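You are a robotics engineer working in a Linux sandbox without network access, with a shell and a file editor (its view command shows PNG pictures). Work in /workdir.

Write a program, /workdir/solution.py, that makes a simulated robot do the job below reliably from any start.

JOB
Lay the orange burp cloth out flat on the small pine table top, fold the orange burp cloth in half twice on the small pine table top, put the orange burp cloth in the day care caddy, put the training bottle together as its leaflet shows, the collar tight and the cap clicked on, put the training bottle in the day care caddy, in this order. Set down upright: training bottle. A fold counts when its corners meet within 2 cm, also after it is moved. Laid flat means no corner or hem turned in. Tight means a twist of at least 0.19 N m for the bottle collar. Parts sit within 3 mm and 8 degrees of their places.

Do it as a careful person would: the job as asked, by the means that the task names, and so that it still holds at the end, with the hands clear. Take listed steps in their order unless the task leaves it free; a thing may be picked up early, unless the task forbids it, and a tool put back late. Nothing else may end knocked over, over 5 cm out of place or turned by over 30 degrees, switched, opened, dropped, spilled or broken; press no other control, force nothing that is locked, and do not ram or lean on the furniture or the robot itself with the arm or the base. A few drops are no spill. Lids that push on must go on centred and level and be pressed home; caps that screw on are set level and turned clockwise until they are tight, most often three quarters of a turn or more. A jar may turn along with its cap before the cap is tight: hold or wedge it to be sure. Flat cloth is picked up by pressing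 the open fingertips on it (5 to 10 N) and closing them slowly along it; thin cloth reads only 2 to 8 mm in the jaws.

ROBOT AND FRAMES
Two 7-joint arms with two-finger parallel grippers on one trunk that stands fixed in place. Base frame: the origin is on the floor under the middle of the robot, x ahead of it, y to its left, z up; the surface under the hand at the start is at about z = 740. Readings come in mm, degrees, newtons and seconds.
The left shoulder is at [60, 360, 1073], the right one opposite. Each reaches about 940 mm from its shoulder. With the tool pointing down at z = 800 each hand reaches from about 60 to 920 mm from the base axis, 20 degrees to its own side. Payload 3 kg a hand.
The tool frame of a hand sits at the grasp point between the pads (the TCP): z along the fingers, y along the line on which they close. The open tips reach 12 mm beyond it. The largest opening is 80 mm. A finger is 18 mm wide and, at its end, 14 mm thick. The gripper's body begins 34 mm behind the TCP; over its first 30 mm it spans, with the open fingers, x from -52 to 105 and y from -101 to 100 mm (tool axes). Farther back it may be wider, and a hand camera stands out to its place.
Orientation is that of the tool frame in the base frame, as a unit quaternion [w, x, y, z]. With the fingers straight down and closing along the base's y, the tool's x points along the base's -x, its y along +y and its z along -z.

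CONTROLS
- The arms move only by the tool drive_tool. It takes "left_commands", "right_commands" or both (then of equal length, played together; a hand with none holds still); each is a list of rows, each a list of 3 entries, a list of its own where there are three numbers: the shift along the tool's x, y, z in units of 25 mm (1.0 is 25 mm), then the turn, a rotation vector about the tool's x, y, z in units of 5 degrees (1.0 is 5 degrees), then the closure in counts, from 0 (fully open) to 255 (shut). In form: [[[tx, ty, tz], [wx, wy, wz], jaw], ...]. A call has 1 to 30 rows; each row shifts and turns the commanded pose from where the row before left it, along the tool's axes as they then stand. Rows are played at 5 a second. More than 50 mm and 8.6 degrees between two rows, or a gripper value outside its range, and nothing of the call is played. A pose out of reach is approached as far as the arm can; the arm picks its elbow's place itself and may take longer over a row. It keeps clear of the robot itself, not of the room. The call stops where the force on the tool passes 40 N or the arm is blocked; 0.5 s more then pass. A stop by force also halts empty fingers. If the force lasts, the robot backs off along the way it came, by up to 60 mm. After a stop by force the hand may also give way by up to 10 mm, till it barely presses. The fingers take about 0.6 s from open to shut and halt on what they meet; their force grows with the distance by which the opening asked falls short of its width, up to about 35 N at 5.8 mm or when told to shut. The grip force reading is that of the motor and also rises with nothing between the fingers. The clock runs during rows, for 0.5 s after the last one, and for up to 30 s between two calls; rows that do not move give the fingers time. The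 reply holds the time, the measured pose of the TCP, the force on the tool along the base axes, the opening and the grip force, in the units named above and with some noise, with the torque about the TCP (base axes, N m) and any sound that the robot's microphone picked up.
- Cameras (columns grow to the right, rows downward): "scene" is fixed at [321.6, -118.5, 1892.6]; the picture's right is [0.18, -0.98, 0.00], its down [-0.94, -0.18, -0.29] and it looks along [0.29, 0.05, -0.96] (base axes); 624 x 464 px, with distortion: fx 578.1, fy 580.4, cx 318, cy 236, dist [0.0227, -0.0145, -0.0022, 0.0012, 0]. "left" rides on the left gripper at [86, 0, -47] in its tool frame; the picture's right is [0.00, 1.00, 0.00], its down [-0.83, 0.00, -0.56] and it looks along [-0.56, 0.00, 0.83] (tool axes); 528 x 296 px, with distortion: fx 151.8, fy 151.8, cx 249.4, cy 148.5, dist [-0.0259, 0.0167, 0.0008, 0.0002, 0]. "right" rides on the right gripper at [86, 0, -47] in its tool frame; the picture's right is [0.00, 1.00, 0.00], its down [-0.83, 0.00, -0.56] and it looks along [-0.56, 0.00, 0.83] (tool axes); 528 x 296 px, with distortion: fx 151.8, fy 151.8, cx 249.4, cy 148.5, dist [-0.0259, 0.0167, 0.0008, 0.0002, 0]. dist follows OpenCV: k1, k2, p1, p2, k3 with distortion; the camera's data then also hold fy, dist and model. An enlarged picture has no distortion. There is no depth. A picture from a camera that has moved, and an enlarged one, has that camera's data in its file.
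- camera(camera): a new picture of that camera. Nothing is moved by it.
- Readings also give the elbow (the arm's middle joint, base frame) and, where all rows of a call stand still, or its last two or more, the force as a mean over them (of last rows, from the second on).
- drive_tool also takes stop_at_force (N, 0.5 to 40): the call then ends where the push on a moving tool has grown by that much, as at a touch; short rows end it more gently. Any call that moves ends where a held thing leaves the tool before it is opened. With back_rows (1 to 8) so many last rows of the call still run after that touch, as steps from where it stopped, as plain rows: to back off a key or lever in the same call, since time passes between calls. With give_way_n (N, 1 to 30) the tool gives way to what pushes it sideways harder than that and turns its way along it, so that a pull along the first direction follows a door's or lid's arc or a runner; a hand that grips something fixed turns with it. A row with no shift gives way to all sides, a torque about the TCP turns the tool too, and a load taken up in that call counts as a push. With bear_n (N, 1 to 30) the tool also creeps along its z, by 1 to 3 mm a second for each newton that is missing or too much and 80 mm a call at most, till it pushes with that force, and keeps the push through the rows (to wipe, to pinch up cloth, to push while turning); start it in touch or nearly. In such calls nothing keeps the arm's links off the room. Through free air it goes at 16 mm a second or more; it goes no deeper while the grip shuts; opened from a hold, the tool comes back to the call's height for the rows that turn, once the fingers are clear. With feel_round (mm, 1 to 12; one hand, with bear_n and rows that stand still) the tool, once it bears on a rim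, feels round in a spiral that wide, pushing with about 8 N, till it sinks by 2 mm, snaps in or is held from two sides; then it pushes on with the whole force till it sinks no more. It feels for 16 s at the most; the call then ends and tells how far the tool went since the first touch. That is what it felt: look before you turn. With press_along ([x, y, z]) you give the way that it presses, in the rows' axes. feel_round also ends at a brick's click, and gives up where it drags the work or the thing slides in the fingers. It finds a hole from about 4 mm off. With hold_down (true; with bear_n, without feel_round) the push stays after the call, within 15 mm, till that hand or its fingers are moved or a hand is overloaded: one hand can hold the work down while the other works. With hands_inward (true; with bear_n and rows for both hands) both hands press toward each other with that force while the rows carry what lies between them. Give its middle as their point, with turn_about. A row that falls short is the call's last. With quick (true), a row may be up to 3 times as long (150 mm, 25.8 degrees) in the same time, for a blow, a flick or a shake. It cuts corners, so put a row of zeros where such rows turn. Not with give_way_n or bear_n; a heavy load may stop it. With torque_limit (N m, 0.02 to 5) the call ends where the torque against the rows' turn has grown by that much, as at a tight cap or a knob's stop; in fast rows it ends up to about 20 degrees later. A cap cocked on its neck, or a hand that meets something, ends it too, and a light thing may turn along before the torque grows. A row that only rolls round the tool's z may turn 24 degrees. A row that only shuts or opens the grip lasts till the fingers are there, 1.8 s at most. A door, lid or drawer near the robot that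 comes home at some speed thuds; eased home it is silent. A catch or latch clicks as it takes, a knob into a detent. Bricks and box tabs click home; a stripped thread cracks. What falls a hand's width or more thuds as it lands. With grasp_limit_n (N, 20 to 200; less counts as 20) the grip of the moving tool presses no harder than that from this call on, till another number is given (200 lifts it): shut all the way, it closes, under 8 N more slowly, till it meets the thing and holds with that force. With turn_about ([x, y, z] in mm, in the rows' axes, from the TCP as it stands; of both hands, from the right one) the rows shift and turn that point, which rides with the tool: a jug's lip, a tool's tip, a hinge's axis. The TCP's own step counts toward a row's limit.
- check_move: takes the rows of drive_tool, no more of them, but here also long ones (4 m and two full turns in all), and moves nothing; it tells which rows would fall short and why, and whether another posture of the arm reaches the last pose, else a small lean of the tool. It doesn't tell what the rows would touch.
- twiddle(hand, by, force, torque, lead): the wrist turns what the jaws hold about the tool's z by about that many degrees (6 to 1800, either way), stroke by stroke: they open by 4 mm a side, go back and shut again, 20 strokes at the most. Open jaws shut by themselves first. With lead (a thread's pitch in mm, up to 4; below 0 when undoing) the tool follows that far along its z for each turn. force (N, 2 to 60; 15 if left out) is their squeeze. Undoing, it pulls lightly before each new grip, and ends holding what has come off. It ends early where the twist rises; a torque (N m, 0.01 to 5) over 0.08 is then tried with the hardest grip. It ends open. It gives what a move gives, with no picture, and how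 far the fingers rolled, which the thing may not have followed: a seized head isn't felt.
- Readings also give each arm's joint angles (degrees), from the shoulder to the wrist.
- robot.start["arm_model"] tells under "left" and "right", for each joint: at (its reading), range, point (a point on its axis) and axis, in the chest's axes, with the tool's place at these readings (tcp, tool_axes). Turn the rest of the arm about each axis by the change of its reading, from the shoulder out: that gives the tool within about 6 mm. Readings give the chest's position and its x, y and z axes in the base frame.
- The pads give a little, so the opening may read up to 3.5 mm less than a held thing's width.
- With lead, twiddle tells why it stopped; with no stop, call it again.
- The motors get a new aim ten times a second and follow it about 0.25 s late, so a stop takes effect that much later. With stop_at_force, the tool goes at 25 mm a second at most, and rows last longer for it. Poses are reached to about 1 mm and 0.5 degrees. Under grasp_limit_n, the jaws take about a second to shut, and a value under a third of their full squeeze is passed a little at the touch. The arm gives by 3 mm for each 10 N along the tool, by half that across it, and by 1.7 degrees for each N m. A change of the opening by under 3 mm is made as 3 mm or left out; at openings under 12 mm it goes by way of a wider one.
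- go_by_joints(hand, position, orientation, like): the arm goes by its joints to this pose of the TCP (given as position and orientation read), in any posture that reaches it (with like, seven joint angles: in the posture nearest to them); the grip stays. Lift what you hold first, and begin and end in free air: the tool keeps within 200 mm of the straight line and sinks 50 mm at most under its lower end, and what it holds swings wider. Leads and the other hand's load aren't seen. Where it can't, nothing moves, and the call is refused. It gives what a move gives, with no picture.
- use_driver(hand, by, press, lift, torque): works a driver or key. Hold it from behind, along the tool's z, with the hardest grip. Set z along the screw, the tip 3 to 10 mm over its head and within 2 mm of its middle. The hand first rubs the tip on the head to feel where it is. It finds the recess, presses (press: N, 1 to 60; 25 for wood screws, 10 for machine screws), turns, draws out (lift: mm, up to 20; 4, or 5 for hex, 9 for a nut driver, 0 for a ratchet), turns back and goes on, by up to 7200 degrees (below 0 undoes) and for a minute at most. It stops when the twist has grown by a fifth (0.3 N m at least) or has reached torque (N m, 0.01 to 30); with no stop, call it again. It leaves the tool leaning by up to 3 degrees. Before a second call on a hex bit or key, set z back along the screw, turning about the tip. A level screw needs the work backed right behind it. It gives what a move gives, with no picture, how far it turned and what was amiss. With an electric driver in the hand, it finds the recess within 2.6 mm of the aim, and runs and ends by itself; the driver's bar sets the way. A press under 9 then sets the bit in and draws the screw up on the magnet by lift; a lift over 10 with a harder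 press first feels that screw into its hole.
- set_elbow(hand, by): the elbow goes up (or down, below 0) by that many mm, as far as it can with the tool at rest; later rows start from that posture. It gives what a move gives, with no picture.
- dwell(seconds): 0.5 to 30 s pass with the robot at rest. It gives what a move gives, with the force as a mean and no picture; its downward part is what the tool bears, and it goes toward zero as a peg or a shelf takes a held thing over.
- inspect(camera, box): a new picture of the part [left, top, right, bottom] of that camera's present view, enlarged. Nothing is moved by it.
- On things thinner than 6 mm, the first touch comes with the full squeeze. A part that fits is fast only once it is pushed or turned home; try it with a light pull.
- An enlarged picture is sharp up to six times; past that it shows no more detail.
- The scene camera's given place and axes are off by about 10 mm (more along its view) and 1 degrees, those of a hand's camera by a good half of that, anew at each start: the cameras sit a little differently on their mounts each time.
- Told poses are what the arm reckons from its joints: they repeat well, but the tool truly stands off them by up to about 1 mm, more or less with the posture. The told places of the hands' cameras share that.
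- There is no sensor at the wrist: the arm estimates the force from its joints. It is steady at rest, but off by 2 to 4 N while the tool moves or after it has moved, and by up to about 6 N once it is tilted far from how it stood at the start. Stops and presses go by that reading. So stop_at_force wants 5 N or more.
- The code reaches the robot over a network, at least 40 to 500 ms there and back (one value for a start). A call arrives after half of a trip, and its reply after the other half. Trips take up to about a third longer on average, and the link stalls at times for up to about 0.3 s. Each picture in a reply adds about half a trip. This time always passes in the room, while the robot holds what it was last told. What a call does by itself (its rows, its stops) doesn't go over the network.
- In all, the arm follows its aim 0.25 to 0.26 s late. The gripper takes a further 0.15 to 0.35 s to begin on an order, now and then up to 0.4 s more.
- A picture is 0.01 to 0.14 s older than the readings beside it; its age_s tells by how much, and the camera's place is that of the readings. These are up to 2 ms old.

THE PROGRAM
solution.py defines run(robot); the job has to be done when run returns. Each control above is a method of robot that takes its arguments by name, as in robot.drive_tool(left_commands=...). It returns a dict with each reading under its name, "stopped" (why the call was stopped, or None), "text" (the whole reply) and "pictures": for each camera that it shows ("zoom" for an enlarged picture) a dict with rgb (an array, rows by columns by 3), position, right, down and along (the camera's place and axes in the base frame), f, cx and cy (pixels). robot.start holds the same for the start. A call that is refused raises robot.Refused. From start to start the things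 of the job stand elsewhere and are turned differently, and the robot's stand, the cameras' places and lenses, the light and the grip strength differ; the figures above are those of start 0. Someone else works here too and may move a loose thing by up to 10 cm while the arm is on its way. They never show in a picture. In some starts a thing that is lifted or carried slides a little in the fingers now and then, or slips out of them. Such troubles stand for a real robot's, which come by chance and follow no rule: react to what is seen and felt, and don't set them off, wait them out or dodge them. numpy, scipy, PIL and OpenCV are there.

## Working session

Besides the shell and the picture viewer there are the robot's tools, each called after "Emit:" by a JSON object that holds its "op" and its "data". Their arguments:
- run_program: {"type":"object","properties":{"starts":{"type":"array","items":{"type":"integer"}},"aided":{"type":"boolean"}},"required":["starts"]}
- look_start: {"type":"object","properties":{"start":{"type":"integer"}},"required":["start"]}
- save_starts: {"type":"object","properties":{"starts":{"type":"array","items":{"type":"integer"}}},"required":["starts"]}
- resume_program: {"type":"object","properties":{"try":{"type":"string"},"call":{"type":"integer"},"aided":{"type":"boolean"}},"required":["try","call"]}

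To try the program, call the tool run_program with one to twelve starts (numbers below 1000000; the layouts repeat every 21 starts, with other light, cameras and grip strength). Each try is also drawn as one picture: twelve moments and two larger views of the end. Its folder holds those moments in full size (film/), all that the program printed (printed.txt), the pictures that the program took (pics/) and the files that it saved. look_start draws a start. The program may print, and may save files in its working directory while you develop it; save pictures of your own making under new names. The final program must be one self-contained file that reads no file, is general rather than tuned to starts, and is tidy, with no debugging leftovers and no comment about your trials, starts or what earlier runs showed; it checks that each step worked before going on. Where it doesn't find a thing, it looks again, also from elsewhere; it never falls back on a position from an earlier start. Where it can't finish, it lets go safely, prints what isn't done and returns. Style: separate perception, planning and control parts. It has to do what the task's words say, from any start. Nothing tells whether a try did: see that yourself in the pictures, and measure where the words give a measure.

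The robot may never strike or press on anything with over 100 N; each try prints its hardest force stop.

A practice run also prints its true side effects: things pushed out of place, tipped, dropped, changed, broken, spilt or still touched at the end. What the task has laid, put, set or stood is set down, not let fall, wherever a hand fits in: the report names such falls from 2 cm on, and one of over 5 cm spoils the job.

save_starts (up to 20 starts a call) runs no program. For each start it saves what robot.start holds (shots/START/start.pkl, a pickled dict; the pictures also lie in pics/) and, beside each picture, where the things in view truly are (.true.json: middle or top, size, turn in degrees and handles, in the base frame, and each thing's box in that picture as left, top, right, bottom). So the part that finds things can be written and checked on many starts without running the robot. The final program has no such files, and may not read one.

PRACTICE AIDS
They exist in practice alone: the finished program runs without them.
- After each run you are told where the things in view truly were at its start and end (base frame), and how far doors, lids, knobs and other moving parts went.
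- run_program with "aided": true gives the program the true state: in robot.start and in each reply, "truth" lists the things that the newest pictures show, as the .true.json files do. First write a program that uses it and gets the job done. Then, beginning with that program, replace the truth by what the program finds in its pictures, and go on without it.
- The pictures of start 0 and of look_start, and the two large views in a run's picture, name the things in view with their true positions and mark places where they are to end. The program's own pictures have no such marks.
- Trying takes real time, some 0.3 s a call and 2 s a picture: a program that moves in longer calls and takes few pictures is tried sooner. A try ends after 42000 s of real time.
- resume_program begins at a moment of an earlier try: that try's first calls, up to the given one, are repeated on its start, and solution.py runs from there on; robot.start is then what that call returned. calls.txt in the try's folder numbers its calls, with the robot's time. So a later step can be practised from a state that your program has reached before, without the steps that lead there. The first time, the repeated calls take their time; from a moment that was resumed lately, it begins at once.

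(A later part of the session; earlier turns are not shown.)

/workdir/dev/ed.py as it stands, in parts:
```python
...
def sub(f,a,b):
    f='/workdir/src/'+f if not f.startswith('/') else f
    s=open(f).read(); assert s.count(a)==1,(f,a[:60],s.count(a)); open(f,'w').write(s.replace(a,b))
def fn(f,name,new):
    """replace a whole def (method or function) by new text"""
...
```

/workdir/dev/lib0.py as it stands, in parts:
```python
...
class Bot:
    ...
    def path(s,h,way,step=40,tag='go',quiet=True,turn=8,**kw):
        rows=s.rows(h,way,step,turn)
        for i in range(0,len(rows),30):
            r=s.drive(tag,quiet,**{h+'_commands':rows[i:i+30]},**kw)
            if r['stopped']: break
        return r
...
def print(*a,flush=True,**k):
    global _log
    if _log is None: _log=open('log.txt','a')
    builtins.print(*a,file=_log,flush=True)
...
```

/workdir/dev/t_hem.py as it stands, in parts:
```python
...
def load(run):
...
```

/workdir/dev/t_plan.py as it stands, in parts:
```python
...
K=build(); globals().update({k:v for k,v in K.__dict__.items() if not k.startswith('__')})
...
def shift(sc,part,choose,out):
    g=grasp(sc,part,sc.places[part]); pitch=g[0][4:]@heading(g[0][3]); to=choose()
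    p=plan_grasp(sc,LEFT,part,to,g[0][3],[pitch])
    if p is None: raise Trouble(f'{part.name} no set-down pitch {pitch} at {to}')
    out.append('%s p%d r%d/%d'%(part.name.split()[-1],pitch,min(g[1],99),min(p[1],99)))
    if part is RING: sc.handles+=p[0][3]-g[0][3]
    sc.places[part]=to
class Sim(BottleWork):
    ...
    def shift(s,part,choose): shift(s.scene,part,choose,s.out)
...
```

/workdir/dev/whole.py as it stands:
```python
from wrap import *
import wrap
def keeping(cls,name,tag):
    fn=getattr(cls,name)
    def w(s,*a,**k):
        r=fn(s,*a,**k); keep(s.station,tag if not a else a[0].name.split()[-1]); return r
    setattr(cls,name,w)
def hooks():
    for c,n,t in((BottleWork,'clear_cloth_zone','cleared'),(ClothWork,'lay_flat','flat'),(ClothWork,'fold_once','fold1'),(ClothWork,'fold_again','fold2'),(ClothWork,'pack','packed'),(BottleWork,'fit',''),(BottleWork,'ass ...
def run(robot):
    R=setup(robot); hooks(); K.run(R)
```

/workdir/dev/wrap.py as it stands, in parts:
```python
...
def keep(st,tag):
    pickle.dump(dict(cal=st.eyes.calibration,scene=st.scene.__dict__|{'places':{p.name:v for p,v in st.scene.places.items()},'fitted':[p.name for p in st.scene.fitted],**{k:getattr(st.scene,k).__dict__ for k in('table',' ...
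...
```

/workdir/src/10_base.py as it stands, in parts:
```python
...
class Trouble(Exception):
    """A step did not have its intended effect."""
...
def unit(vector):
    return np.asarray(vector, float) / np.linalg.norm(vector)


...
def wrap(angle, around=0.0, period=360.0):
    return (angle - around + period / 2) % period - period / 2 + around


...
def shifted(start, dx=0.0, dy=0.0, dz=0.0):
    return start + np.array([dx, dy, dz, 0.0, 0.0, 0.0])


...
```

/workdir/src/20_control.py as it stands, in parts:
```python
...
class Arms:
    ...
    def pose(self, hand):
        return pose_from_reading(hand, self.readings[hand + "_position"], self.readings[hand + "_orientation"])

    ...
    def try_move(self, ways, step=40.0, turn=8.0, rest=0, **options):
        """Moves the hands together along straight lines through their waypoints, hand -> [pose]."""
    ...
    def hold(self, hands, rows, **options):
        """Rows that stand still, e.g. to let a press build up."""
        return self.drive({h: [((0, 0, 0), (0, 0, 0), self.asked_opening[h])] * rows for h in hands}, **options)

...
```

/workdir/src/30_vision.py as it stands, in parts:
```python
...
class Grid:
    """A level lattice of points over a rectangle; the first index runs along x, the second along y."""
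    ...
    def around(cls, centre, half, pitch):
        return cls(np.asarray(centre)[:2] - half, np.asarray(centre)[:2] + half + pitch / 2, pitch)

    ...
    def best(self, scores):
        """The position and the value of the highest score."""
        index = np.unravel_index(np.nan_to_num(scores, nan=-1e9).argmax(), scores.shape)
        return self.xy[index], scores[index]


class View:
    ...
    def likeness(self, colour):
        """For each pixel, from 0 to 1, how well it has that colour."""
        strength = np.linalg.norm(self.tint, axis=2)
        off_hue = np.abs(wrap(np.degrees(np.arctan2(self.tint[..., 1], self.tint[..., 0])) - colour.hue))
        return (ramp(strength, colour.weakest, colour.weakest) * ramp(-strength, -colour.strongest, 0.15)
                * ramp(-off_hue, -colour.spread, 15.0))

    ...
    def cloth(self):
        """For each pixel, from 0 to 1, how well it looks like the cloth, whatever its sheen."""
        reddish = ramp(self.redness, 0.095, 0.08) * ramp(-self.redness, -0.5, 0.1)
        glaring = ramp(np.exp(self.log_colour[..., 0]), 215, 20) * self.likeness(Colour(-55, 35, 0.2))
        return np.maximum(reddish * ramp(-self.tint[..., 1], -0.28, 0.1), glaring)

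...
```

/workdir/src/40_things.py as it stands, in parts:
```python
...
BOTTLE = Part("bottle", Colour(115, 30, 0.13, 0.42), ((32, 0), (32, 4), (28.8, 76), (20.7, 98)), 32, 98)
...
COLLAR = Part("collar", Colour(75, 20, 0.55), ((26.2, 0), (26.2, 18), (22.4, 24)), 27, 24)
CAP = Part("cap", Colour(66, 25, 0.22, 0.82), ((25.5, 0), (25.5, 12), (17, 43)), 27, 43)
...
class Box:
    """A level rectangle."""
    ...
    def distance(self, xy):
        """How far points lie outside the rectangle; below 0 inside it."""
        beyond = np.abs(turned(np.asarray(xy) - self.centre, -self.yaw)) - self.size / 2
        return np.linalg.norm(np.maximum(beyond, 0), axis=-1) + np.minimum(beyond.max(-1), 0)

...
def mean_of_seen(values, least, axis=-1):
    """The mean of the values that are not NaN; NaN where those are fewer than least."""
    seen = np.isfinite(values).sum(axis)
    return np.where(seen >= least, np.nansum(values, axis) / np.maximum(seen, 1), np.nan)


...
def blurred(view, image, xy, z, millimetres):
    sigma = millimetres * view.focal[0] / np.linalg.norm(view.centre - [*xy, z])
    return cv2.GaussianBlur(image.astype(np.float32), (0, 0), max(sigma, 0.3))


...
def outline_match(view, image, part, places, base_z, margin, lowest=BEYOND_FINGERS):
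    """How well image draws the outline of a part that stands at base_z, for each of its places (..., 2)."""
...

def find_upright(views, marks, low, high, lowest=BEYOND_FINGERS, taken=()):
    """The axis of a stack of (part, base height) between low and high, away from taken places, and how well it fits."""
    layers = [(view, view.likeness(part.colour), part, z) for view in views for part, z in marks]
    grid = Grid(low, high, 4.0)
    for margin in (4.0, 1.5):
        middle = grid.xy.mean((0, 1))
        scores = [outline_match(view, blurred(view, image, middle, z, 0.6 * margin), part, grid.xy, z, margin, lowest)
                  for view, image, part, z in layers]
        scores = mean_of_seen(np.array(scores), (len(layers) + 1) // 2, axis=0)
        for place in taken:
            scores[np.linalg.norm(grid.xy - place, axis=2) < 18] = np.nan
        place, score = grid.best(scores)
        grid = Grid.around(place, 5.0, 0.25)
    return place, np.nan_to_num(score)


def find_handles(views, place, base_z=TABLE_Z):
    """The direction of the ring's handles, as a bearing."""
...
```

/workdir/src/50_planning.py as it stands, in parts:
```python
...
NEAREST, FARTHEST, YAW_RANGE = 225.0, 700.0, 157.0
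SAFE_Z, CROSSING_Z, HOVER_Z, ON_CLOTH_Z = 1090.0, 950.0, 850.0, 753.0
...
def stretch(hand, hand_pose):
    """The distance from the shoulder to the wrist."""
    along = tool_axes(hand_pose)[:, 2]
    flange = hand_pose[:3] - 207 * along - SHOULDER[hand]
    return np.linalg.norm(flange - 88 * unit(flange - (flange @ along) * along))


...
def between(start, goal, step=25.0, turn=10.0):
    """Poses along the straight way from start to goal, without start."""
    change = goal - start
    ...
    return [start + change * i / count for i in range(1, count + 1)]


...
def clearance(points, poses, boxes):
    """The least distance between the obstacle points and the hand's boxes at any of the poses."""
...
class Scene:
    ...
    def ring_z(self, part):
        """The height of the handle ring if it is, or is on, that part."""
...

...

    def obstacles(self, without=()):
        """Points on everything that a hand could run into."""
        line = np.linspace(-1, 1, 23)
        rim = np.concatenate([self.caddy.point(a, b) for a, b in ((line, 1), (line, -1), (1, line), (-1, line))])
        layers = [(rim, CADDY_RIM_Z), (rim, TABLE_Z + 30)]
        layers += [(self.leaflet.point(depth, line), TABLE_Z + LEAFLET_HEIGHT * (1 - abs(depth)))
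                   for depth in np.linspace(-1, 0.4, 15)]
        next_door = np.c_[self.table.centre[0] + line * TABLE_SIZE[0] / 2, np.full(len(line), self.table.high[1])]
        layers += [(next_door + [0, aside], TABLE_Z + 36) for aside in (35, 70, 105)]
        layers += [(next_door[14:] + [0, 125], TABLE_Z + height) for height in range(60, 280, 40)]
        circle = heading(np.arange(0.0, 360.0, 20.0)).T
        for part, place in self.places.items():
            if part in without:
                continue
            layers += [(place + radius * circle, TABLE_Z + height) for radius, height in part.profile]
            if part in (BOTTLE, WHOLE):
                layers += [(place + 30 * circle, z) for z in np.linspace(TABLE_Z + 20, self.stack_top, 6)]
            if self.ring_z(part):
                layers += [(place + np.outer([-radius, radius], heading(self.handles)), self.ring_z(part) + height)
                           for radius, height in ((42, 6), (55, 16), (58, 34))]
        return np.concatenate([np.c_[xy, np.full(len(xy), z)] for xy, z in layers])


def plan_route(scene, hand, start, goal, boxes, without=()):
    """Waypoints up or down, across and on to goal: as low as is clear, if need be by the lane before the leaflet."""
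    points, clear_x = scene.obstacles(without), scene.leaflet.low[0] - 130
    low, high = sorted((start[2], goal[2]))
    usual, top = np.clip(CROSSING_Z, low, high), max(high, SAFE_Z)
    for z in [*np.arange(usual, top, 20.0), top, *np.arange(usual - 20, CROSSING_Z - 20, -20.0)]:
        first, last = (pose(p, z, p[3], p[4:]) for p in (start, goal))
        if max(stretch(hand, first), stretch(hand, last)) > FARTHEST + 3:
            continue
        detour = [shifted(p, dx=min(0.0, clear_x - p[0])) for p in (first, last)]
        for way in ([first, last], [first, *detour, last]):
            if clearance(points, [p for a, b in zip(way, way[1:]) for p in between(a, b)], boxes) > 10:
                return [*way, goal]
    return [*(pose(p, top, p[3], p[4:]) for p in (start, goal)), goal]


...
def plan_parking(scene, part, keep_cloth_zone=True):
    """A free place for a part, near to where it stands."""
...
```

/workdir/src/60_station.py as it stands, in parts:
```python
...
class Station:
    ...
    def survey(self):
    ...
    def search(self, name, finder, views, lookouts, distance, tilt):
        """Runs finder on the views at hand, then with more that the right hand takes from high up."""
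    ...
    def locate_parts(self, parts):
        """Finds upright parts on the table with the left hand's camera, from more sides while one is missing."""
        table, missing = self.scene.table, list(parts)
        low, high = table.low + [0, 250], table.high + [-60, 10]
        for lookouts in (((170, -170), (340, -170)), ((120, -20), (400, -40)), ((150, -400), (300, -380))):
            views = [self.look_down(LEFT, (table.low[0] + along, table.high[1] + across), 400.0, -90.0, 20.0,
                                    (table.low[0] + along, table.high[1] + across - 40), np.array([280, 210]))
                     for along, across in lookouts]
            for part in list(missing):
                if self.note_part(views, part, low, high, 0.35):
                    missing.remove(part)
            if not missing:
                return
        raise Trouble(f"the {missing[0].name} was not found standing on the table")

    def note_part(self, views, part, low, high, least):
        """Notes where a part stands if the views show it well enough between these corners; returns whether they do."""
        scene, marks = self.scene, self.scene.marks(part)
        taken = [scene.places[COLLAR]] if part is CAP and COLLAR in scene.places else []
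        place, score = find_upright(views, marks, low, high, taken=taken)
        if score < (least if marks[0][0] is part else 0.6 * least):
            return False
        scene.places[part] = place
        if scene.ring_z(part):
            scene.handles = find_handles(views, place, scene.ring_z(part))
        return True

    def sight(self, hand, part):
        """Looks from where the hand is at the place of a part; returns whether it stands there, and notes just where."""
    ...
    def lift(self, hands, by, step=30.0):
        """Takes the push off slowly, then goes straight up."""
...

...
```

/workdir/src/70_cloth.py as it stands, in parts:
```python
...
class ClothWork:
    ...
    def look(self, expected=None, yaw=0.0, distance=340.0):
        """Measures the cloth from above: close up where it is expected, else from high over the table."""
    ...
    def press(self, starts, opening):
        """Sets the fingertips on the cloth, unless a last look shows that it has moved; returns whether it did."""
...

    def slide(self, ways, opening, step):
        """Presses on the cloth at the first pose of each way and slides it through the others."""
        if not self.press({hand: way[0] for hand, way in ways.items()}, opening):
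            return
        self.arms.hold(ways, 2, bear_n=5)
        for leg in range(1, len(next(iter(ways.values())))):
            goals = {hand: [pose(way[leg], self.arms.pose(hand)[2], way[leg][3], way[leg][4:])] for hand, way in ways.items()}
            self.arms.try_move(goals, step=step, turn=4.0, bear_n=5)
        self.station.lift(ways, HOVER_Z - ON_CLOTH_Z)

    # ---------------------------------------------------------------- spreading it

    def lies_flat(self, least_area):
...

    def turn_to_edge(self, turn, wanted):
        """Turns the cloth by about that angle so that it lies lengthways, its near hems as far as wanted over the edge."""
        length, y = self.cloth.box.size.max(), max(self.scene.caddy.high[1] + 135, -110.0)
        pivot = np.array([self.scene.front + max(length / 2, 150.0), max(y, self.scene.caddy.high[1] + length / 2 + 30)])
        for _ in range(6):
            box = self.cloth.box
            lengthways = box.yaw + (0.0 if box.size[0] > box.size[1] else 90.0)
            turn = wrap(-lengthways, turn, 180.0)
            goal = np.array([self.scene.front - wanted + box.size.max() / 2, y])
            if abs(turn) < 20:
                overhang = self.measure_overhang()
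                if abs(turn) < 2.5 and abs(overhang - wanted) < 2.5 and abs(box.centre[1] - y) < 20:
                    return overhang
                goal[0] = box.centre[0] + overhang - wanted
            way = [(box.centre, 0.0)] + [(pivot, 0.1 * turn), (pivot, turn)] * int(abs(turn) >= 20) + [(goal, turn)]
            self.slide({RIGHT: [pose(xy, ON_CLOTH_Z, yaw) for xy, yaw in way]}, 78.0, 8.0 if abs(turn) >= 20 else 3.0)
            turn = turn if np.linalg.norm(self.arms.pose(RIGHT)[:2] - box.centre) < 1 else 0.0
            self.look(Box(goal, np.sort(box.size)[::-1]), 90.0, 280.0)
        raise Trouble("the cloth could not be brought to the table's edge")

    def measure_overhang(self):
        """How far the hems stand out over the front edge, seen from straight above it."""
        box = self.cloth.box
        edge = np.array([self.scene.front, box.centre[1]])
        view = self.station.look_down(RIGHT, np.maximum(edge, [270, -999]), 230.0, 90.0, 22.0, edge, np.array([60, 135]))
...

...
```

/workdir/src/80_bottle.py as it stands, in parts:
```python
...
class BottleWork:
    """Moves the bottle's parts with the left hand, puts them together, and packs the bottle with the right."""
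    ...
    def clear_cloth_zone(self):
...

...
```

View /workdir/view/a.jpg

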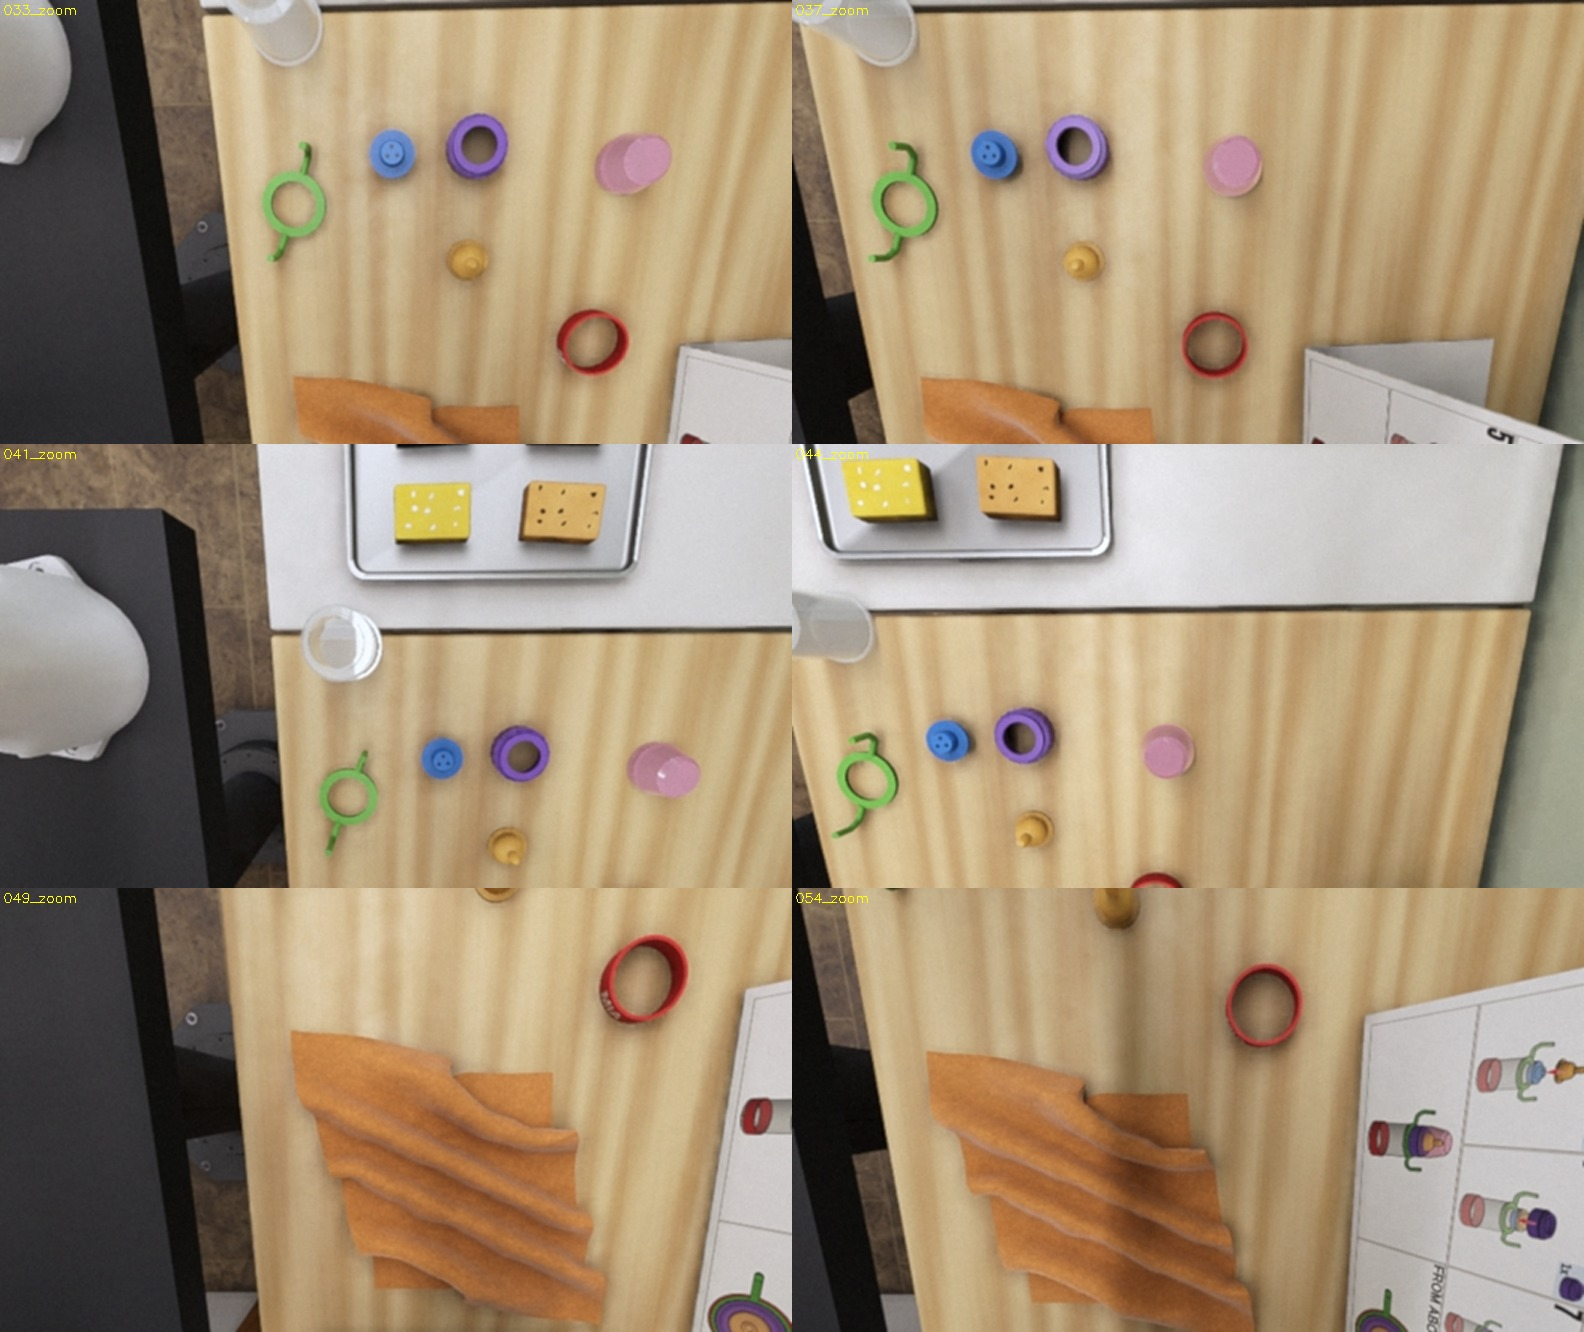

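View /workdir/runs/113_start219/film.png

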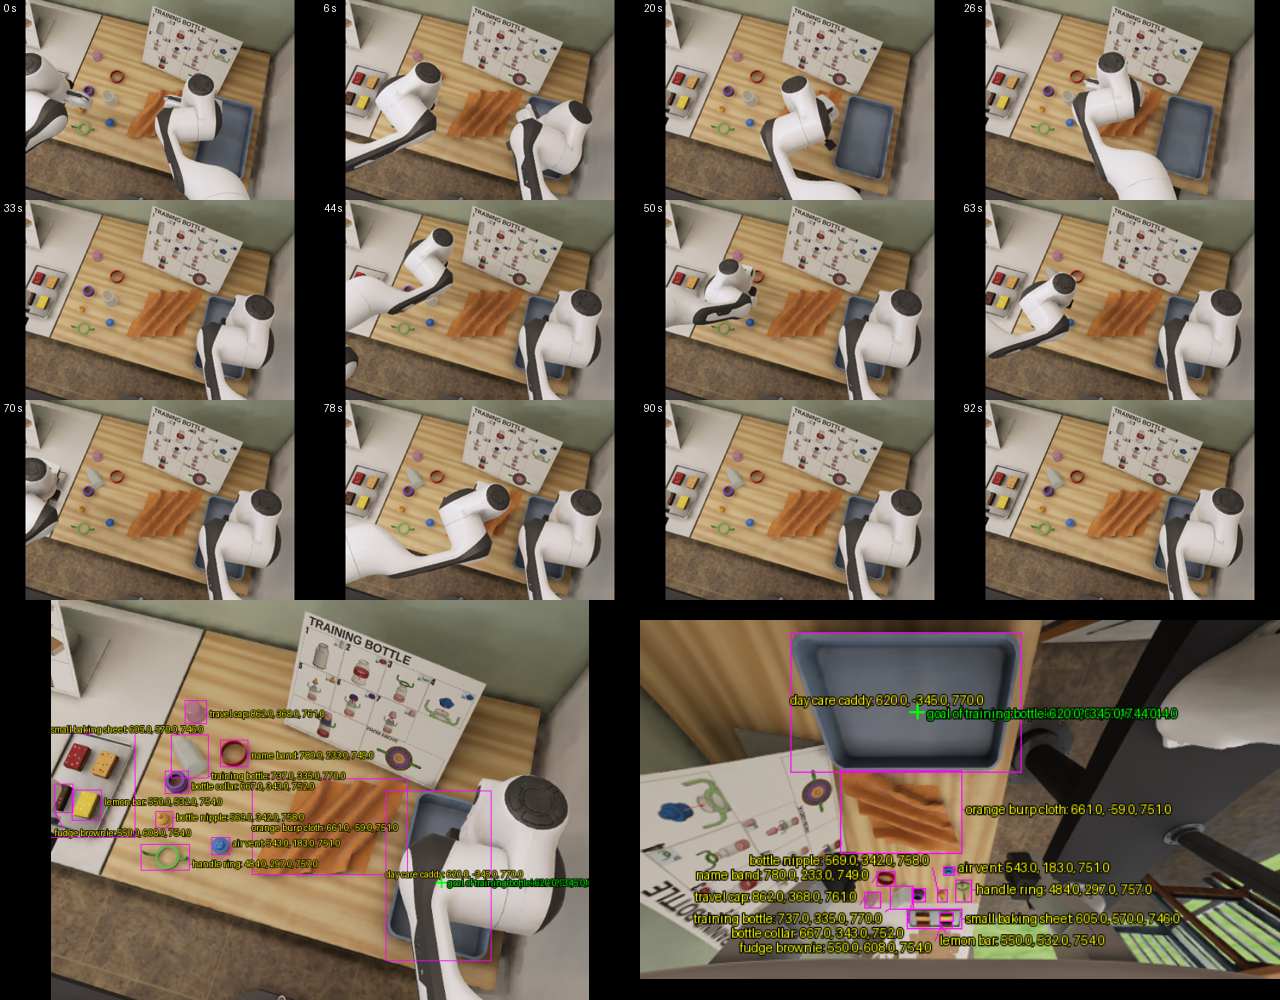

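```bash
cd /workdir; cat > dev/edge.py <<'E'
import re,glob,json,sys,numpy as np
for d in sorted(glob.glob('/workdir/runs/*')):
    if d.split('/')[-1]<sys.argv[1]: continue
    try: L=open(d+'/steps.log').read().split('\n')
    except: continue
    o=[]; yaw=None
    for l in L:
        m=re.search(r'\](-?[\d.]+) \S+ TRUE (\S+) top',l)
        if m: yaw=float(m[1]); C=np.array(json.loads(m[2]))
        if 'find_hem' in l and ' 100.00' in l: o.append('%+.1f°/%.0f'%(yaw,float(l.split()[-1])-60))
        if ' scoop ' in l: o.append('=>'+('miss' if 'None' in l else 'ok')+' |')
    if o: print(d.split('/')[-1].ljust(13),*o)
E
python dev/edge.py 095
```

```text
100_start212  -9.1°/3 -3.3°/13 -2.7°/17 -1.4°/12 =>ok | -3.6°/17 -0.9°/15 =>ok |
100_start215  -6.5°/0 -4.1°/11 -2.1°/13 =>ok | -2.2°/14 =>ok |
100_start220  -1.2°/5 -1.6°/10 -1.3°/13 =>ok | -3.5°/17 -1.3°/15 =>ok |
100_start230  -5.9°/1 -5.0°/10 -4.2°/12 -2.9°/9 -1.6°/13 =>ok | -3.3°/11 -1.0°/15 =>ok |
101_start212  -3.0°/15 -2.0°/16 =>ok |
102_start212  -0.7°/13 =>ok |
104_start212  -5.0°/3 -3.0°/11 -1.5°/13 =>ok | -2.0°/16 =>ok |
104_start228  -10.7°/-5 -4.6°/16 -2.9°/14 -1.7°/14 =>ok | -2.4°/16 =>ok |
105_start212  -1.5°/13 =>ok |
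106_start212  -3.6°/20 -1.4°/20 =>ok |
107_start215  -4.5°/22 -3.0°/21 +0.0°/20 =>ok |
109_start211  -7.6°/12 -2.5°/10 -1.3°/10 -1.1°/16 =>ok | -0.7°/21 =>ok |
109_start213  -2.3°/8 -1.6°/10 -1.3°/12 =>ok | -2.5°/20 =>ok |
109_start216  -1.3°/9 -0.9°/11 -0.9°/12 =>ok |
109_start217  -6.7°/21 -3.1°/6 -2.4°/7 -1.7°/16 =>ok | -5.7°/24 -4.3°/21 -1.7°/19 =>ok |
110_start214  -10.0°/6 -4.5°/17 -2.4°/13 =>ok | -4.9°/19 -0.8°/17 =>ok |
111_start214  -2.8°/14 -1.5°/8 -1.5°/12 =>ok | -4.2°/26 -1.7°/13 +0.0°/25 -0.7°/20 =>ok |
111_start216  -1.5°/9 -1.1°/12 =>ok | -8.4°/24 -4.1°/22 -1.9°/21 =>ok |
111_start228  -11.9°/-6 -5.2°/18 -2.6°/16 -1.9°/16 =>ok | -3.3°/20 -0.3°/21 =>ok |
113_start217  -9.3°/8 -5.6°/18 -3.1°/7 -3.3°/11 -2.2°/9
113_start218  -2.0°/6 -1.3°/11 -1.0°/14 =>ok |
113_start223  -3.0°/12 -2.4°/9 -2.4°/12 =>ok | -4.0°/28 -2.6°/24 -2.2°/19 =>ok |
113_start227  -1.1°/15 =>ok | -2.3°/21 =>ok |
```

```bash
cd /workdir; python - <<'E'
import json,glob
for s in range(21):
    T={}
    for f in glob.glob(f'shots/{s}/pics/*.true.json'):
        j=json.load(open(f)); j=j if isinstance(j,list) else j.get('things',j)
        for t in j: T[t['name']]=t
    tb=T['small pine table top']['top']; o=[]
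    for n in ['training bottle','name band','handle ring','air vent','bottle nipple','bottle collar','travel cap']:
        if n in T: c=T[n]['centre']; o.append('%s %4d,%4d'%(n.split()[-1][:4],c[0]-tb[0]+360,c[1]-tb[1]-467.5))
    print(s,int(tb[0]-360),*o,sep=' | ')
E
cat dev/clothonly.py
```

```text
0 | 350 | bott  238,-267 | band  390,-263 | ring  108,-213 | vent   68, -46 | nipp  217, -89 | coll  309,-152 | cap  479,-106
1 | 400 | bott  244,-262 | band  421,-174 | ring   40, -89 | vent  156,-198 | nipp   64,-209 | coll  161, -86 | cap  312, -88
2 | 450 | bott  281,-151 | band  329,-261 | ring   48,-163 | vent  236, -48 | nipp  372,-143 | coll  185,-259 | cap   95, -25
3 | 350 | bott  406, -14 | band  343,-272 | ring   72,-229 | vent  191, -75 | nipp  229,-281 | coll  258,-171 | cap  351,-117
4 | 400 | bott  442,-131 | band  363,-269 | ring  242,-107 | vent   82,-128 | nipp   40,-270 | coll  258,-265 | cap  346,-103
5 | 250 | bott  239, -92 | band  367,-316 | ring   96,-187 | vent   98, -64 | nipp  226,-211 | coll  448, -95 | cap  445,-180
6 | 350 | bott  288, -86 | band  409,-174 | ring  105,-212 | vent  127, -67 | nipp  287,-207 | coll  392,  -7 | cap  391,-301
7 | 350 | bott  269,-152 | band  421,-346 | ring  114,-105 | vent  237, -73 | nipp   92,-229 | coll  430, -97 | cap  332, -69
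8 | 450 | bott  342, -83 | band  266,-226 | ring   58,-176 | vent  103, -54 | nipp  163,-207 | coll  196,-124 | cap  365,-203
9 | 400 | bott  251,-215 | band  380,-201 | ring   84,-137 | vent  143,-251 | nipp  169, -92 | coll  267, -91 | cap  462, -66
10 | 250 | bott  180,-238 | band  313,-161 | ring   81,-167 | vent  304, -71 | nipp  405,-311 | coll  178,-120 | cap  550,-194
11 | 250 | bott   74, -10 | band  365,-301 | ring   70,-160 | vent  164,-118 | nipp  236,-216 | coll  240,-114 | cap  380,-130
12 | 350 | bott  209,-209 | band  436,-270 | ring   86,-199 | vent  281, -52 | nipp  154, -97 | coll  519,-122 | cap  329,-249
13 | 350 | bott  219,-170 | band  302,-279 | ring  108,-129 | vent  416,-167 | nipp  143,-259 | coll  250, -66 | cap  413, -90
14 | 350 | bott  496,-109 | band  214,-242 | ring  107,-124 | vent  193,-165 | nipp   61,-252 | coll  378,-266 | cap  385, -99
15 | 400 | bott  221,-154 | band  374,-274 | ring   87,-100 | vent   73,-239 | nipp  208,-237 | coll  236, -62 | cap  407,-154
16 | 350 | bott  292,-243 | band  428,-284 | ring  125,-145 | vent  114, -39 | nipp  126,-240 | coll  240,-116 | cap  403, -75
17 | 350 | bott  272,-220 | band  392,-201 | ring   41, -57 | vent   61,-182 | nipp  526,-185 | coll  161,-233 | cap  221, -59
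18 | 250 | bott  291,-174 | band  515,-121 | ring   58, -96 | vent  165,-238 | nipp  392,-222 | coll   65,-227 | cap  543,-219
19 | 350 | bott  178,-195 | band  304,-290 | ring   48,-186 | vent  143, -43 | nipp  273,-176 | coll  258, -87 | cap  415, -26
20 | 300 | bott  230,-221 | band  336, -33 | ring  111,-162 | vent  164,  -7 | nipp  235,-112 | coll  340,-142 | cap  496, -83
from whole import *
import whole
def run(robot):
    def stop(*a): raise Trouble('CLOTH OK')
    BottleWork.assemble=stop; whole.run(robot)
```

```bash
cd /workdir; python - <<'E'
import sys; sys.path.insert(0,'dev')
from ed import *
fn('40_things.py','find_upright','''
def find_upright(views, marks, low, high, lowest=BEYOND_FINGERS, allowed=None):
    """The axis of a stack of (part, base height) at an allowed place between low and high, and how well it fits."""
    layers = [(view, view.likeness(part.colour), part, z) for view in views for part, z in marks]
    grid = Grid(low, high, 4.0)
    for margin in (4.0, 1.5):
        middle = grid.xy.mean((0, 1))
        scores = [outline_match(view, blurred(view, image, middle, z, 0.6 * margin), part, grid.xy, z, margin, lowest)
                  for view, image, part, z in layers]
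        scores = mean_of_seen(np.array(scores), (len(layers) + 1) // 2, axis=0)
        place, score = grid.best(np.where(allowed(grid.xy), scores, np.nan) if allowed else scores)
        grid = Grid.around(place, 5.0, 0.25)
    return place, np.nan_to_num(score)
''')
sub('50_planning.py','''    def obstacles(self, without=()):''','''    def could_stand(self, part, xy):
        """Rules out places where the leaflet would be taken for the bottle, or the collar for the cap."""
        free = self.leaflet.distance(xy) > 10
        if part is CAP and COLLAR in self.places:
            free &= np.linalg.norm(xy - self.places[COLLAR], axis=-1) > 18
        return free

    def obstacles(self, without=()):''')
fn('60_station.py','note_part','''
    def note_part(self, views, part, low, high, least):
        """Notes where a part stands if the views show it well enough between these corners; returns whether they do."""
        scene, marks = self.scene, self.scene.marks(part)
        place, score = find_upright(views, marks, low, high, allowed=lambda xy: scene.could_stand(part, xy))
        against_white = part is BOTTLE and place[1] > scene.table.high[1] - 50
        if score < (0.6 * least if against_white or marks[0][0] is not part else least):
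            return False
        scene.places[part] = place
        if scene.ring_z(part):
            scene.handles = find_handles(views, place, scene.ring_z(part))
        return True
''')
sub('60_station.py',"(table.low[0] + along, table.high[1] + across - 40), np.array([280, 210]))","(table.low[0] + along, table.high[1] + across + 5), np.array([280, 240]))")
fn('50_planning.py','plan_route','''
def drawn_in(hand, hand_pose):
    """The pose, shifted level toward the shoulder as far as it lies beyond the arm's reach."""
    inward = unit(SHOULDER[hand][:2] - hand_pose[:2])
    for _ in range(3):
        hand_pose = shifted(hand_pose, *(max(0.0, stretch(hand, hand_pose) - FARTHEST) * inward))
    return hand_pose


def plan_route(scene, hand, start, goal, boxes, without=()):
    """Waypoints up or down, across and on to goal: as low as is clear, if need be by the lane before the leaflet."""
    points, clear_x = scene.obstacles(without), scene.leaflet.low[0] - 130
    low, high = sorted((start[2], goal[2]))
    usual, top = np.clip(CROSSING_Z, low, high), max(high, SAFE_Z)
    for z in [*np.arange(usual, top, 20.0), top]:
        first, last = (drawn_in(hand, pose(p, z, p[3], p[4:])) for p in (start, goal))
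        detour = [shifted(p, dx=min(0.0, clear_x - p[0])) for p in (first, last)]
        for way in ([first, last], [first, *detour, last]):
            if clearance(points, [p for a, b in zip(way, way[1:]) for p in between(a, b)], boxes) > 10:
                return [*way, goal]
    return [first, last, goal]
''')
fn('70_cloth.py','turn_to_edge','''
    def turn_to_edge(self, turn, wanted):
        """Turns the cloth by about that angle so that it lies lengthways, its hems as far as wanted over the edge."""
        half, caddy_side = self.cloth.box.size.max() / 2, self.scene.caddy.high[1]
        y = max(caddy_side + 135, -110.0)
        pivot = np.array([self.scene.front + max(half, 150.0), max(y, caddy_side + half + 30)])
        for slack in np.arange(2.0, 6.1, 0.5):
            box = self.cloth.box
            turn = wrap(-box.yaw - (0.0 if box.size[0] > box.size[1] else 90.0), turn, 180.0)
            twist = turn + np.clip(0.7 * turn, -4, 4)
            goal = np.array([self.scene.front - wanted + box.size.max() / 2, y])
            if abs(turn) >= 20:
                way, step = [(pivot, 0.1 * twist), (pivot, twist), (goal, twist)], 8.0
            else:
                overhang = self.measure_overhang()
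                if max(abs(turn), abs(overhang - wanted)) < slack and abs(box.centre[1] - y) < 20:
                    return overhang
                goal[0] = box.centre[0] + overhang - wanted
                way, step = [(goal, twist if abs(turn) > 2 else 0.0)], 3.0
            if self.slide({RIGHT: [pose(xy, ON_CLOTH_Z, yaw) for xy, yaw in [(box.centre, 0.0), *way]]}, 78.0, step):
                turn = 0.0
            self.look(Box(goal, np.sort(box.size)[::-1]), 90.0, 280.0)
        raise Trouble("the cloth could not be brought to the table's edge")
''')
fn('70_cloth.py','slide','''
    def slide(self, ways, opening, step):
        """Presses on the cloth at the first pose of each way and slides it through the others; returns whether it did."""
        if not self.press({hand: way[0] for hand, way in ways.items()}, opening):
            return False
        self.arms.hold(ways, 2, bear_n=5)
        for leg in list(zip(*ways.values()))[1:]:
            goals = {hand: [pose(p, self.arms.pose(hand)[2], p[3], p[4:])] for hand, p in zip(ways, leg)}
            self.arms.try_move(goals, step=step, turn=4.0, bear_n=5)
        self.station.lift(ways, HOVER_Z - ON_CLOTH_Z)
        return True
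''')
E
cat > dev/bench.py <<'E'
from whole import *
import whole
def run(robot):
    def job(st,done):
        st.survey(); b=BottleWork(st); b.clear_cloth_zone(); keep(st,'x'); b.shift(BOTTLE,lambda:plan_parking(st.scene,BOTTLE,False)+0)
    K.do_job=job; whole.run(robot)
E
timeout 550 python dev/t_plan.py 2>&1 | tail -25 | cut -c1-200; dev/use.sh bench
```

```text
0 [710 -82] bottle p0 r95/66 ring p0 r42/29 first [(2, 101)] in 28,90,16/28,-90,0 in 28,90,16/28,-90,0/28,90,16/28,-90,0 lean0/16 bottle p0 r66/99 bench[455.   0.] pack p0 99
1 [760 -82] bottle p0 r82/55 first [(2, 131)] in 28,90,16/28,-90,8 in 28,90,16/28,-90,0/28,90,16/28,-90,0 lean0/16 bottle p0 r55/99 bench[505.   0.] pack p0 99
2 [810 -32] bottle p0 r59/70 collar p0 r26/27 band p0 r25/25 first [(2, 59)] in 28,90,16/28,-90,0 in 28,90,16/28,-90,0/28,90,16/28,-90,0 lean0/16 bottle p0 r70/99 bench[555.   0.] pack p0 99
3 [ 710 -133] nipple p0 r40/29 ring p0 r56/61 band p0 r31/21 first [(2, 105)] in 28,90,16/28,-90,0 in 28,90,16/28,-90,0/28,90,16/28,-90,0 lean0/16 bottle p0 r30/99 bench[455.  -0.] pack p0 99
4 [760 -32] nipple p0 r52/47 collar p0 r29/32 first [(2, 94)] in 28,90,16/28,-90,0 in 28,90,16/28,-90,0/28,90,16/28,-90,0 lean0/16 bottle p0 r51/99 bench[505.   0.] pack p0 99
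5 [610 -82] ring p0 r25/25 band p0 r26/23 first [(2, 151)] in 28,90,16/28,-90,8 in 28,90,16/28,-90,8/28,90,16/28,-90,0 lean0/16 bottle p0 r91/99 bench[455.   0.] pack p7 99
6 [710 -83] ring p0 r30/25 first [(2, 134)] in 28,90,16/28,0,0 in 28,90,16/28,0,0/28,90,16/28,-90,0 lean0/16 bottle p0 r88/99 bench[455.  -0.] pack p0 99
7 [710 -82] bottle p0 r68/78 nipple p0 r35/35 first [(2, 118)] in 28,90,16/28,-90,0 in 28,90,16/28,-90,0/28,90,16/28,-90,0 lean0/16 bottle p0 r78/99 bench[455.   0.] pack p0 99
8 [ 810 -132] band p0 r29/23 first [(0, 157)] in 28,90,16/- in 28,90,16/28,-90,8/28,90,16/28,-90,0 lean0/16 bottle p0 r90/92 bench[555.   0.] cap p-6 r68/88 pack p0 99
9 [760 -33] bottle p0 r79/51 vent p0 r27/27 first [(2, 129)] in 28,90,16/28,-90,0 in 28,90,16/28,-90,0/28,90,16/28,-90,0 lean0/16 bottle p0 r51/99 bench[505.  -0.] cap p6 r26/26 pack p0 99
10 [610 -83] bottle p0 r63/68 nipple p0 r24/34 first [(2, 171)] in 28,90,16/28,0,0 in 28,90,16/28,0,0/28,0,16/28,-90,0 lean0/16 bottle p0 r67/99 bench[455.  -0.] cap p-20 r13/24 pack p7 99
11 [610 -82] band p0 r26/27 first [(2, 160)] in 28,90,16/28,-45,0 in 28,90,16/28,-45,0/28,45,16/28,-90,0 lean0/16 bottle p-6 r48/94 bench[455.   0.] pack p7 99
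12 [ 710 -133] bottle p0 r50/82 cap p0 r24/28 ring p0 r24/53 first [(2, 88)] in 28,90,16/28,-90,0 in 28,90,16/28,-90,0/28,90,16/28,-90,0 lean8/16 bottle p0 r82/98 bench[455.  -0.] band p-7 r9/27 colla
13 [710 -33] bottle p0 r70/45 nipple p0 r35/30 band p0 r25/23 first [(2, 120)] in 28,90,16/28,-90,0 in 28,90,16/28,-90,0/28,90,16/28,-90,0 lean0/16 bottle p0 r45/99 bench[455.  -0.] pack p0 99
14 [710 -83] nipple p0 r37/29 band p0 r26/30 first [(0, 160)] in 28,90,16/28,-90,0 in 28,90,16/28,-90,0/28,90,16/28,-90,0 lean0/16 bottle p-7 r60/99 bench[455.  -0.] pack p0 99
15 [760 -82] bottle p0 r81/61 nipple p0 r52/48 vent p0 r27/27 first [(2, 126)] in 28,90,16/28,-90,0 in 28,90,16/28,-90,0/28,90,16/28,-90,0 lean0/16 bottle p0 r61/99 bench[505.   0.] pack p0 99
16 [710 -82] bottle p0 r88/81 nipple p0 r36/35 first [(2, 133)] in 28,90,16/28,-90,0 in 28,90,16/28,-90,0/28,90,16/28,-90,0 lean0/16 bottle p0 r81/99 bench[455.   0.] pack p0 99
17 [710 -33] bottle p0 r69/56 collar p0 r34/27 first [(2, 119)] in 28,90,16/28,-90,0 in 28,90,16/28,-90,0/28,90,16/28,-90,0 lean0/16 bottle p0 r56/99 bench[455.  -0.] nipple p-20 r41/59 pack p0 99
18 [610 -82] bottle p0 r75/97 collar p0 r27/20 vent p0 r60/35 first [(2, 150)] in 28,90,16/28,-90,0 in 28,90,16/28,-90,0/28,45,16/28,-90,0 lean0/16 bottle p0 r93/99 bench[455.   0.] ring p13 r30/30 pa
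19 [710 -82] bottle p0 r63/65 ring p0 r54/47 band p0 r27/28 first [(2, 64)] in 28,90,16/28,-90,0 in 28,90,16/28,-90,0/28,90,16/28,-90,0 lean0/16 bottle p0 r65/99 bench[455.   0.] pack p0 99
20 [ 660 -132] bottle p0 r60/59 first [(2, 144)] in 28,90,16/28,-90,0 in 28,90,16/28,-90,0/28,45,16/28,-90,0 lean0/16 bottle p0 r59/93 bench[455.   0.] pack p0 99
bad 0
```

Emit:
{"op": "run_program", "data": {"starts": [221,242,234], "aided": true}}

```text
start 221: the program ran to its end; ended at 95 s after 65 calls; force stops 0; side effects: none; picture: runs/114_start221/film.png
truly, at the start (base frame, mm): orange burp cloth middle [462.0, -102.0, 751.0], its own corners [[378.0, -211.0, 741.0], [620.0, -252.0, 746.0], [548.0, 9.0, 741.0], [304.0, 48.0, 742.0]], 61% lying open; small pine table top top [610.0, -82.0, 740.0], turned 90.0 degrees; day caddy top [470.0, -395.0, 744.0], turned -90.0 degrees; training bottle middle [324.0, 375.0, 789.0], turned -84.0 degrees; name band middle [615.0, 84.0, 749.0], turned -51.0 degrees; handle ring middle [320.0, 225.0, 757.0], turned 69.0 degrees; air vent middle [414.0, 267.0, 751.0], turned 94.0 degrees; bottle nipple middle [486.0, 169.0, 758.0], turned -80.0 degrees; bottle collar middle [490.0, 271.0, 752.0], turned 68.0 degrees; travel cap middle [630.0, 255.0, 761.0], turned -151.0 degrees; bottle leaflet middle [813.0, -128.0, 873.0], turned -88.0 degrees; day care caddy middle [470.0, -395.0, 770.0], turned -90.0 degrees; chocolate chip blondie middle [510.0, 483.0, 754.0], turned -93.0 degrees; lemon bar middle [400.0, 483.0, 754.0], turned -89.0 degrees; small baking sheet middle [455.0, 520.0, 746.0], turned -90.0 degrees; raspberry bar middle [510.0, 558.0, 754.0], turned -91.0 degrees
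truly, at the end (base frame, mm): orange burp cloth middle [462.0, -102.0, 751.0], its own corners [[378.0, -211.0, 741.0], [620.0, -252.0, 746.0], [548.0, 9.0, 741.0], [304.0, 48.0, 742.0]], 61% lying open; small pine table top top [610.0, -82.0, 740.0], turned 90.0 degrees; day caddy top [470.0, -395.0, 744.0], turned -90.0 degrees; training bottle middle [567.0, 339.0, 789.0], turned -74.0 degrees; name band middle [738.0, 239.0, 749.0], turned -145.0 degrees; handle ring middle [320.0, 225.0, 757.0], turned 69.0 degrees; air vent middle [414.0, 267.0, 751.0], turned 94.0 degrees; bottle nipple middle [486.0, 169.0, 758.0], turned -80.0 degrees; bottle collar middle [490.0, 271.0, 752.0], turned 68.0 degrees; travel cap middle [630.0, 255.0, 761.0], turned -151.0 degrees; chocolate chip blondie middle [510.0, 483.0, 754.0], turned -93.0 degrees; lemon bar middle [400.0, 483.0, 754.0], turned -89.0 degrees; small baking sheet middle [455.0, 520.0, 746.0], turned -90.0 degrees; raspberry bar middle [510.0, 558.0, 754.0], turned -91.0 degrees; fudge brownie middle [400.0, 558.0, 754.0], turned -87.0 degrees; day care caddy middle [470.0, -395.0, 770.0], turned -90.0 degrees
Not done: lay the cloth out flat; fold the cloth in half twice; put the cloth in the caddy; put the bottle together; put the bottle in the caddy.

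start 242: the program ran to its end; ended at 87 s after 66 calls; force stops 0; side effects: none; picture: runs/114_start242/film.png
truly, at the start (base frame, mm): orange burp cloth middle [462.0, -102.0, 751.0], its own corners [[378.0, -211.0, 741.0], [620.0, -252.0, 746.0], [548.0, 9.0, 741.0], [304.0, 48.0, 742.0]], 61% lying open; small pine table top top [610.0, -82.0, 740.0], turned 90.0 degrees; day caddy top [470.0, -395.0, 744.0], turned -90.0 degrees; training bottle middle [324.0, 375.0, 789.0], turned -84.0 degrees; name band middle [615.0, 84.0, 749.0], turned -51.0 degrees; handle ring middle [320.0, 225.0, 757.0], turned 69.0 degrees; air vent middle [414.0, 267.0, 751.0], turned 94.0 degrees; bottle nipple middle [486.0, 169.0, 758.0], turned -80.0 degrees; bottle collar middle [490.0, 271.0, 752.0], turned 68.0 degrees; travel cap middle [630.0, 255.0, 761.0], turned -151.0 degrees; chocolate chip blondie middle [510.0, 483.0, 754.0], turned -93.0 degrees; day care caddy middle [470.0, -395.0, 770.0], turned -90.0 degrees; lemon bar middle [400.0, 483.0, 754.0], turned -89.0 degrees; small baking sheet middle [455.0, 520.0, 746.0], turned -90.0 degrees; raspberry bar middle [510.0, 558.0, 754.0], turned -91.0 degrees; bottle leaflet middle [813.0, -128.0, 873.0], turned -88.0 degrees
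truly, at the end (base frame, mm): orange burp cloth middle [462.0, -102.0, 751.0], its own corners [[378.0, -211.0, 741.0], [620.0, -252.0, 746.0], [548.0, 9.0, 741.0], [304.0, 48.0, 742.0]], 61% lying open; small pine table top top [610.0, -82.0, 740.0], turned 90.0 degrees; day caddy top [470.0, -395.0, 744.0], turned -90.0 degrees; training bottle middle [566.0, 342.0, 789.0], turned -79.0 degrees; name band middle [735.0, 240.0, 749.0], turned -155.0 degrees; handle ring middle [320.0, 225.0, 757.0], turned 69.0 degrees; air vent middle [414.0, 267.0, 751.0], turned 94.0 degrees; bottle nipple middle [486.0, 169.0, 758.0], turned -80.0 degrees; bottle collar middle [490.0, 271.0, 752.0], turned 68.0 degrees; travel cap middle [630.0, 255.0, 761.0], turned -151.0 degrees; chocolate chip blondie middle [510.0, 483.0, 754.0], turned -93.0 degrees; lemon bar middle [400.0, 483.0, 754.0], turned -89.0 degrees; small baking sheet middle [455.0, 520.0, 746.0], turned -90.0 degrees; raspberry bar middle [510.0, 558.0, 754.0], turned -91.0 degrees; fudge brownie middle [400.0, 558.0, 754.0], turned -87.0 degrees; day care caddy middle [470.0, -395.0, 770.0], turned -90.0 degrees
truly, parts that move: brown pizza box inner wall turns from 90 (shut) to 0 (open) degrees: -0 at the start, -0 to -0 on the way, -0 at the end
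Not done: lay the cloth out flat; fold the cloth in half twice; put the cloth in the caddy; put the bottle together; put the bottle in the caddy.

start 234: the program ran to its end; ended at 127 s after 95 calls; force stops 0; side effects: none; picture: runs/114_start234/film.png
truly, at the start (base frame, mm): orange burp cloth middle [606.0, -146.0, 751.0], its own corners [[528.0, -259.0, 741.0], [770.0, -288.0, 746.0], [686.0, -30.0, 741.0], [441.0, -4.0, 742.0]], 60% lying open; small pine table top top [710.0, -132.0, 740.0], turned 90.0 degrees; day caddy top [570.0, -445.0, 744.0], turned -90.0 degrees; training bottle middle [756.0, 320.0, 789.0], turned 176.0 degrees; name band middle [693.0, 62.0, 749.0], turned -1.0 degrees; handle ring middle [422.0, 106.0, 757.0], turned 21.0 degrees; air vent middle [541.0, 259.0, 751.0], turned 96.0 degrees; bottle nipple middle [579.0, 53.0, 758.0], turned 32.0 degrees; bottle collar middle [608.0, 164.0, 752.0], turned 122.0 degrees; travel cap middle [701.0, 217.0, 761.0], turned -115.0 degrees; day care caddy middle [570.0, -445.0, 770.0], turned -90.0 degrees; chocolate chip blondie middle [610.0, 433.0, 754.0], turned -93.0 degrees; lemon bar middle [500.0, 433.0, 754.0], turned -89.0 degrees; small baking sheet middle [555.0, 470.0, 746.0], turned -90.0 degrees; bottle leaflet middle [930.0, -114.0, 873.0], turned -83.0 degrees
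truly, at the end (base frame, mm): orange burp cloth middle [606.0, -146.0, 751.0], its own corners [[528.0, -259.0, 741.0], [770.0, -288.0, 746.0], [686.0, -30.0, 741.0], [441.0, -4.0, 742.0]], 60% lying open; small pine table top top [710.0, -132.0, 740.0], turned 90.0 degrees; day caddy top [570.0, -445.0, 744.0], turned -90.0 degrees; training bottle middle [755.0, 299.0, 789.0], turned 175.0 degrees; name band middle [626.0, 300.0, 749.0], turned 39.0 degrees; handle ring middle [393.0, 159.0, 757.0], turned 25.0 degrees; air vent middle [541.0, 259.0, 751.0], turned 96.0 degrees; bottle nipple middle [515.0, 181.0, 758.0], turned 25.0 degrees; bottle collar middle [608.0, 164.0, 752.0], turned 122.0 degrees; travel cap middle [701.0, 217.0, 761.0], turned -115.0 degrees; chocolate chip blondie middle [610.0, 433.0, 754.0], turned -93.0 degrees; raspberry bar middle [610.0, 508.0, 754.0], turned -91.0 degrees; small baking sheet middle [555.0, 470.0, 746.0], turned -90.0 degrees; lemon bar middle [500.0, 433.0, 754.0], turned -89.0 degrees; day care caddy middle [570.0, -445.0, 770.0], turned -90.0 degrees; fudge brownie middle [500.0, 508.0, 754.0], turned -87.0 degrees
truly, parts that move: brown pizza box inner wall turns from 90 (shut) to 0 (open) degrees: -0 at the start, -0 to -0 on the way, -0 at the end
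Not done: lay the cloth out flat; fold the cloth in half twice; put the cloth in the caddy; put the bottle together; put the bottle in the caddy.
```

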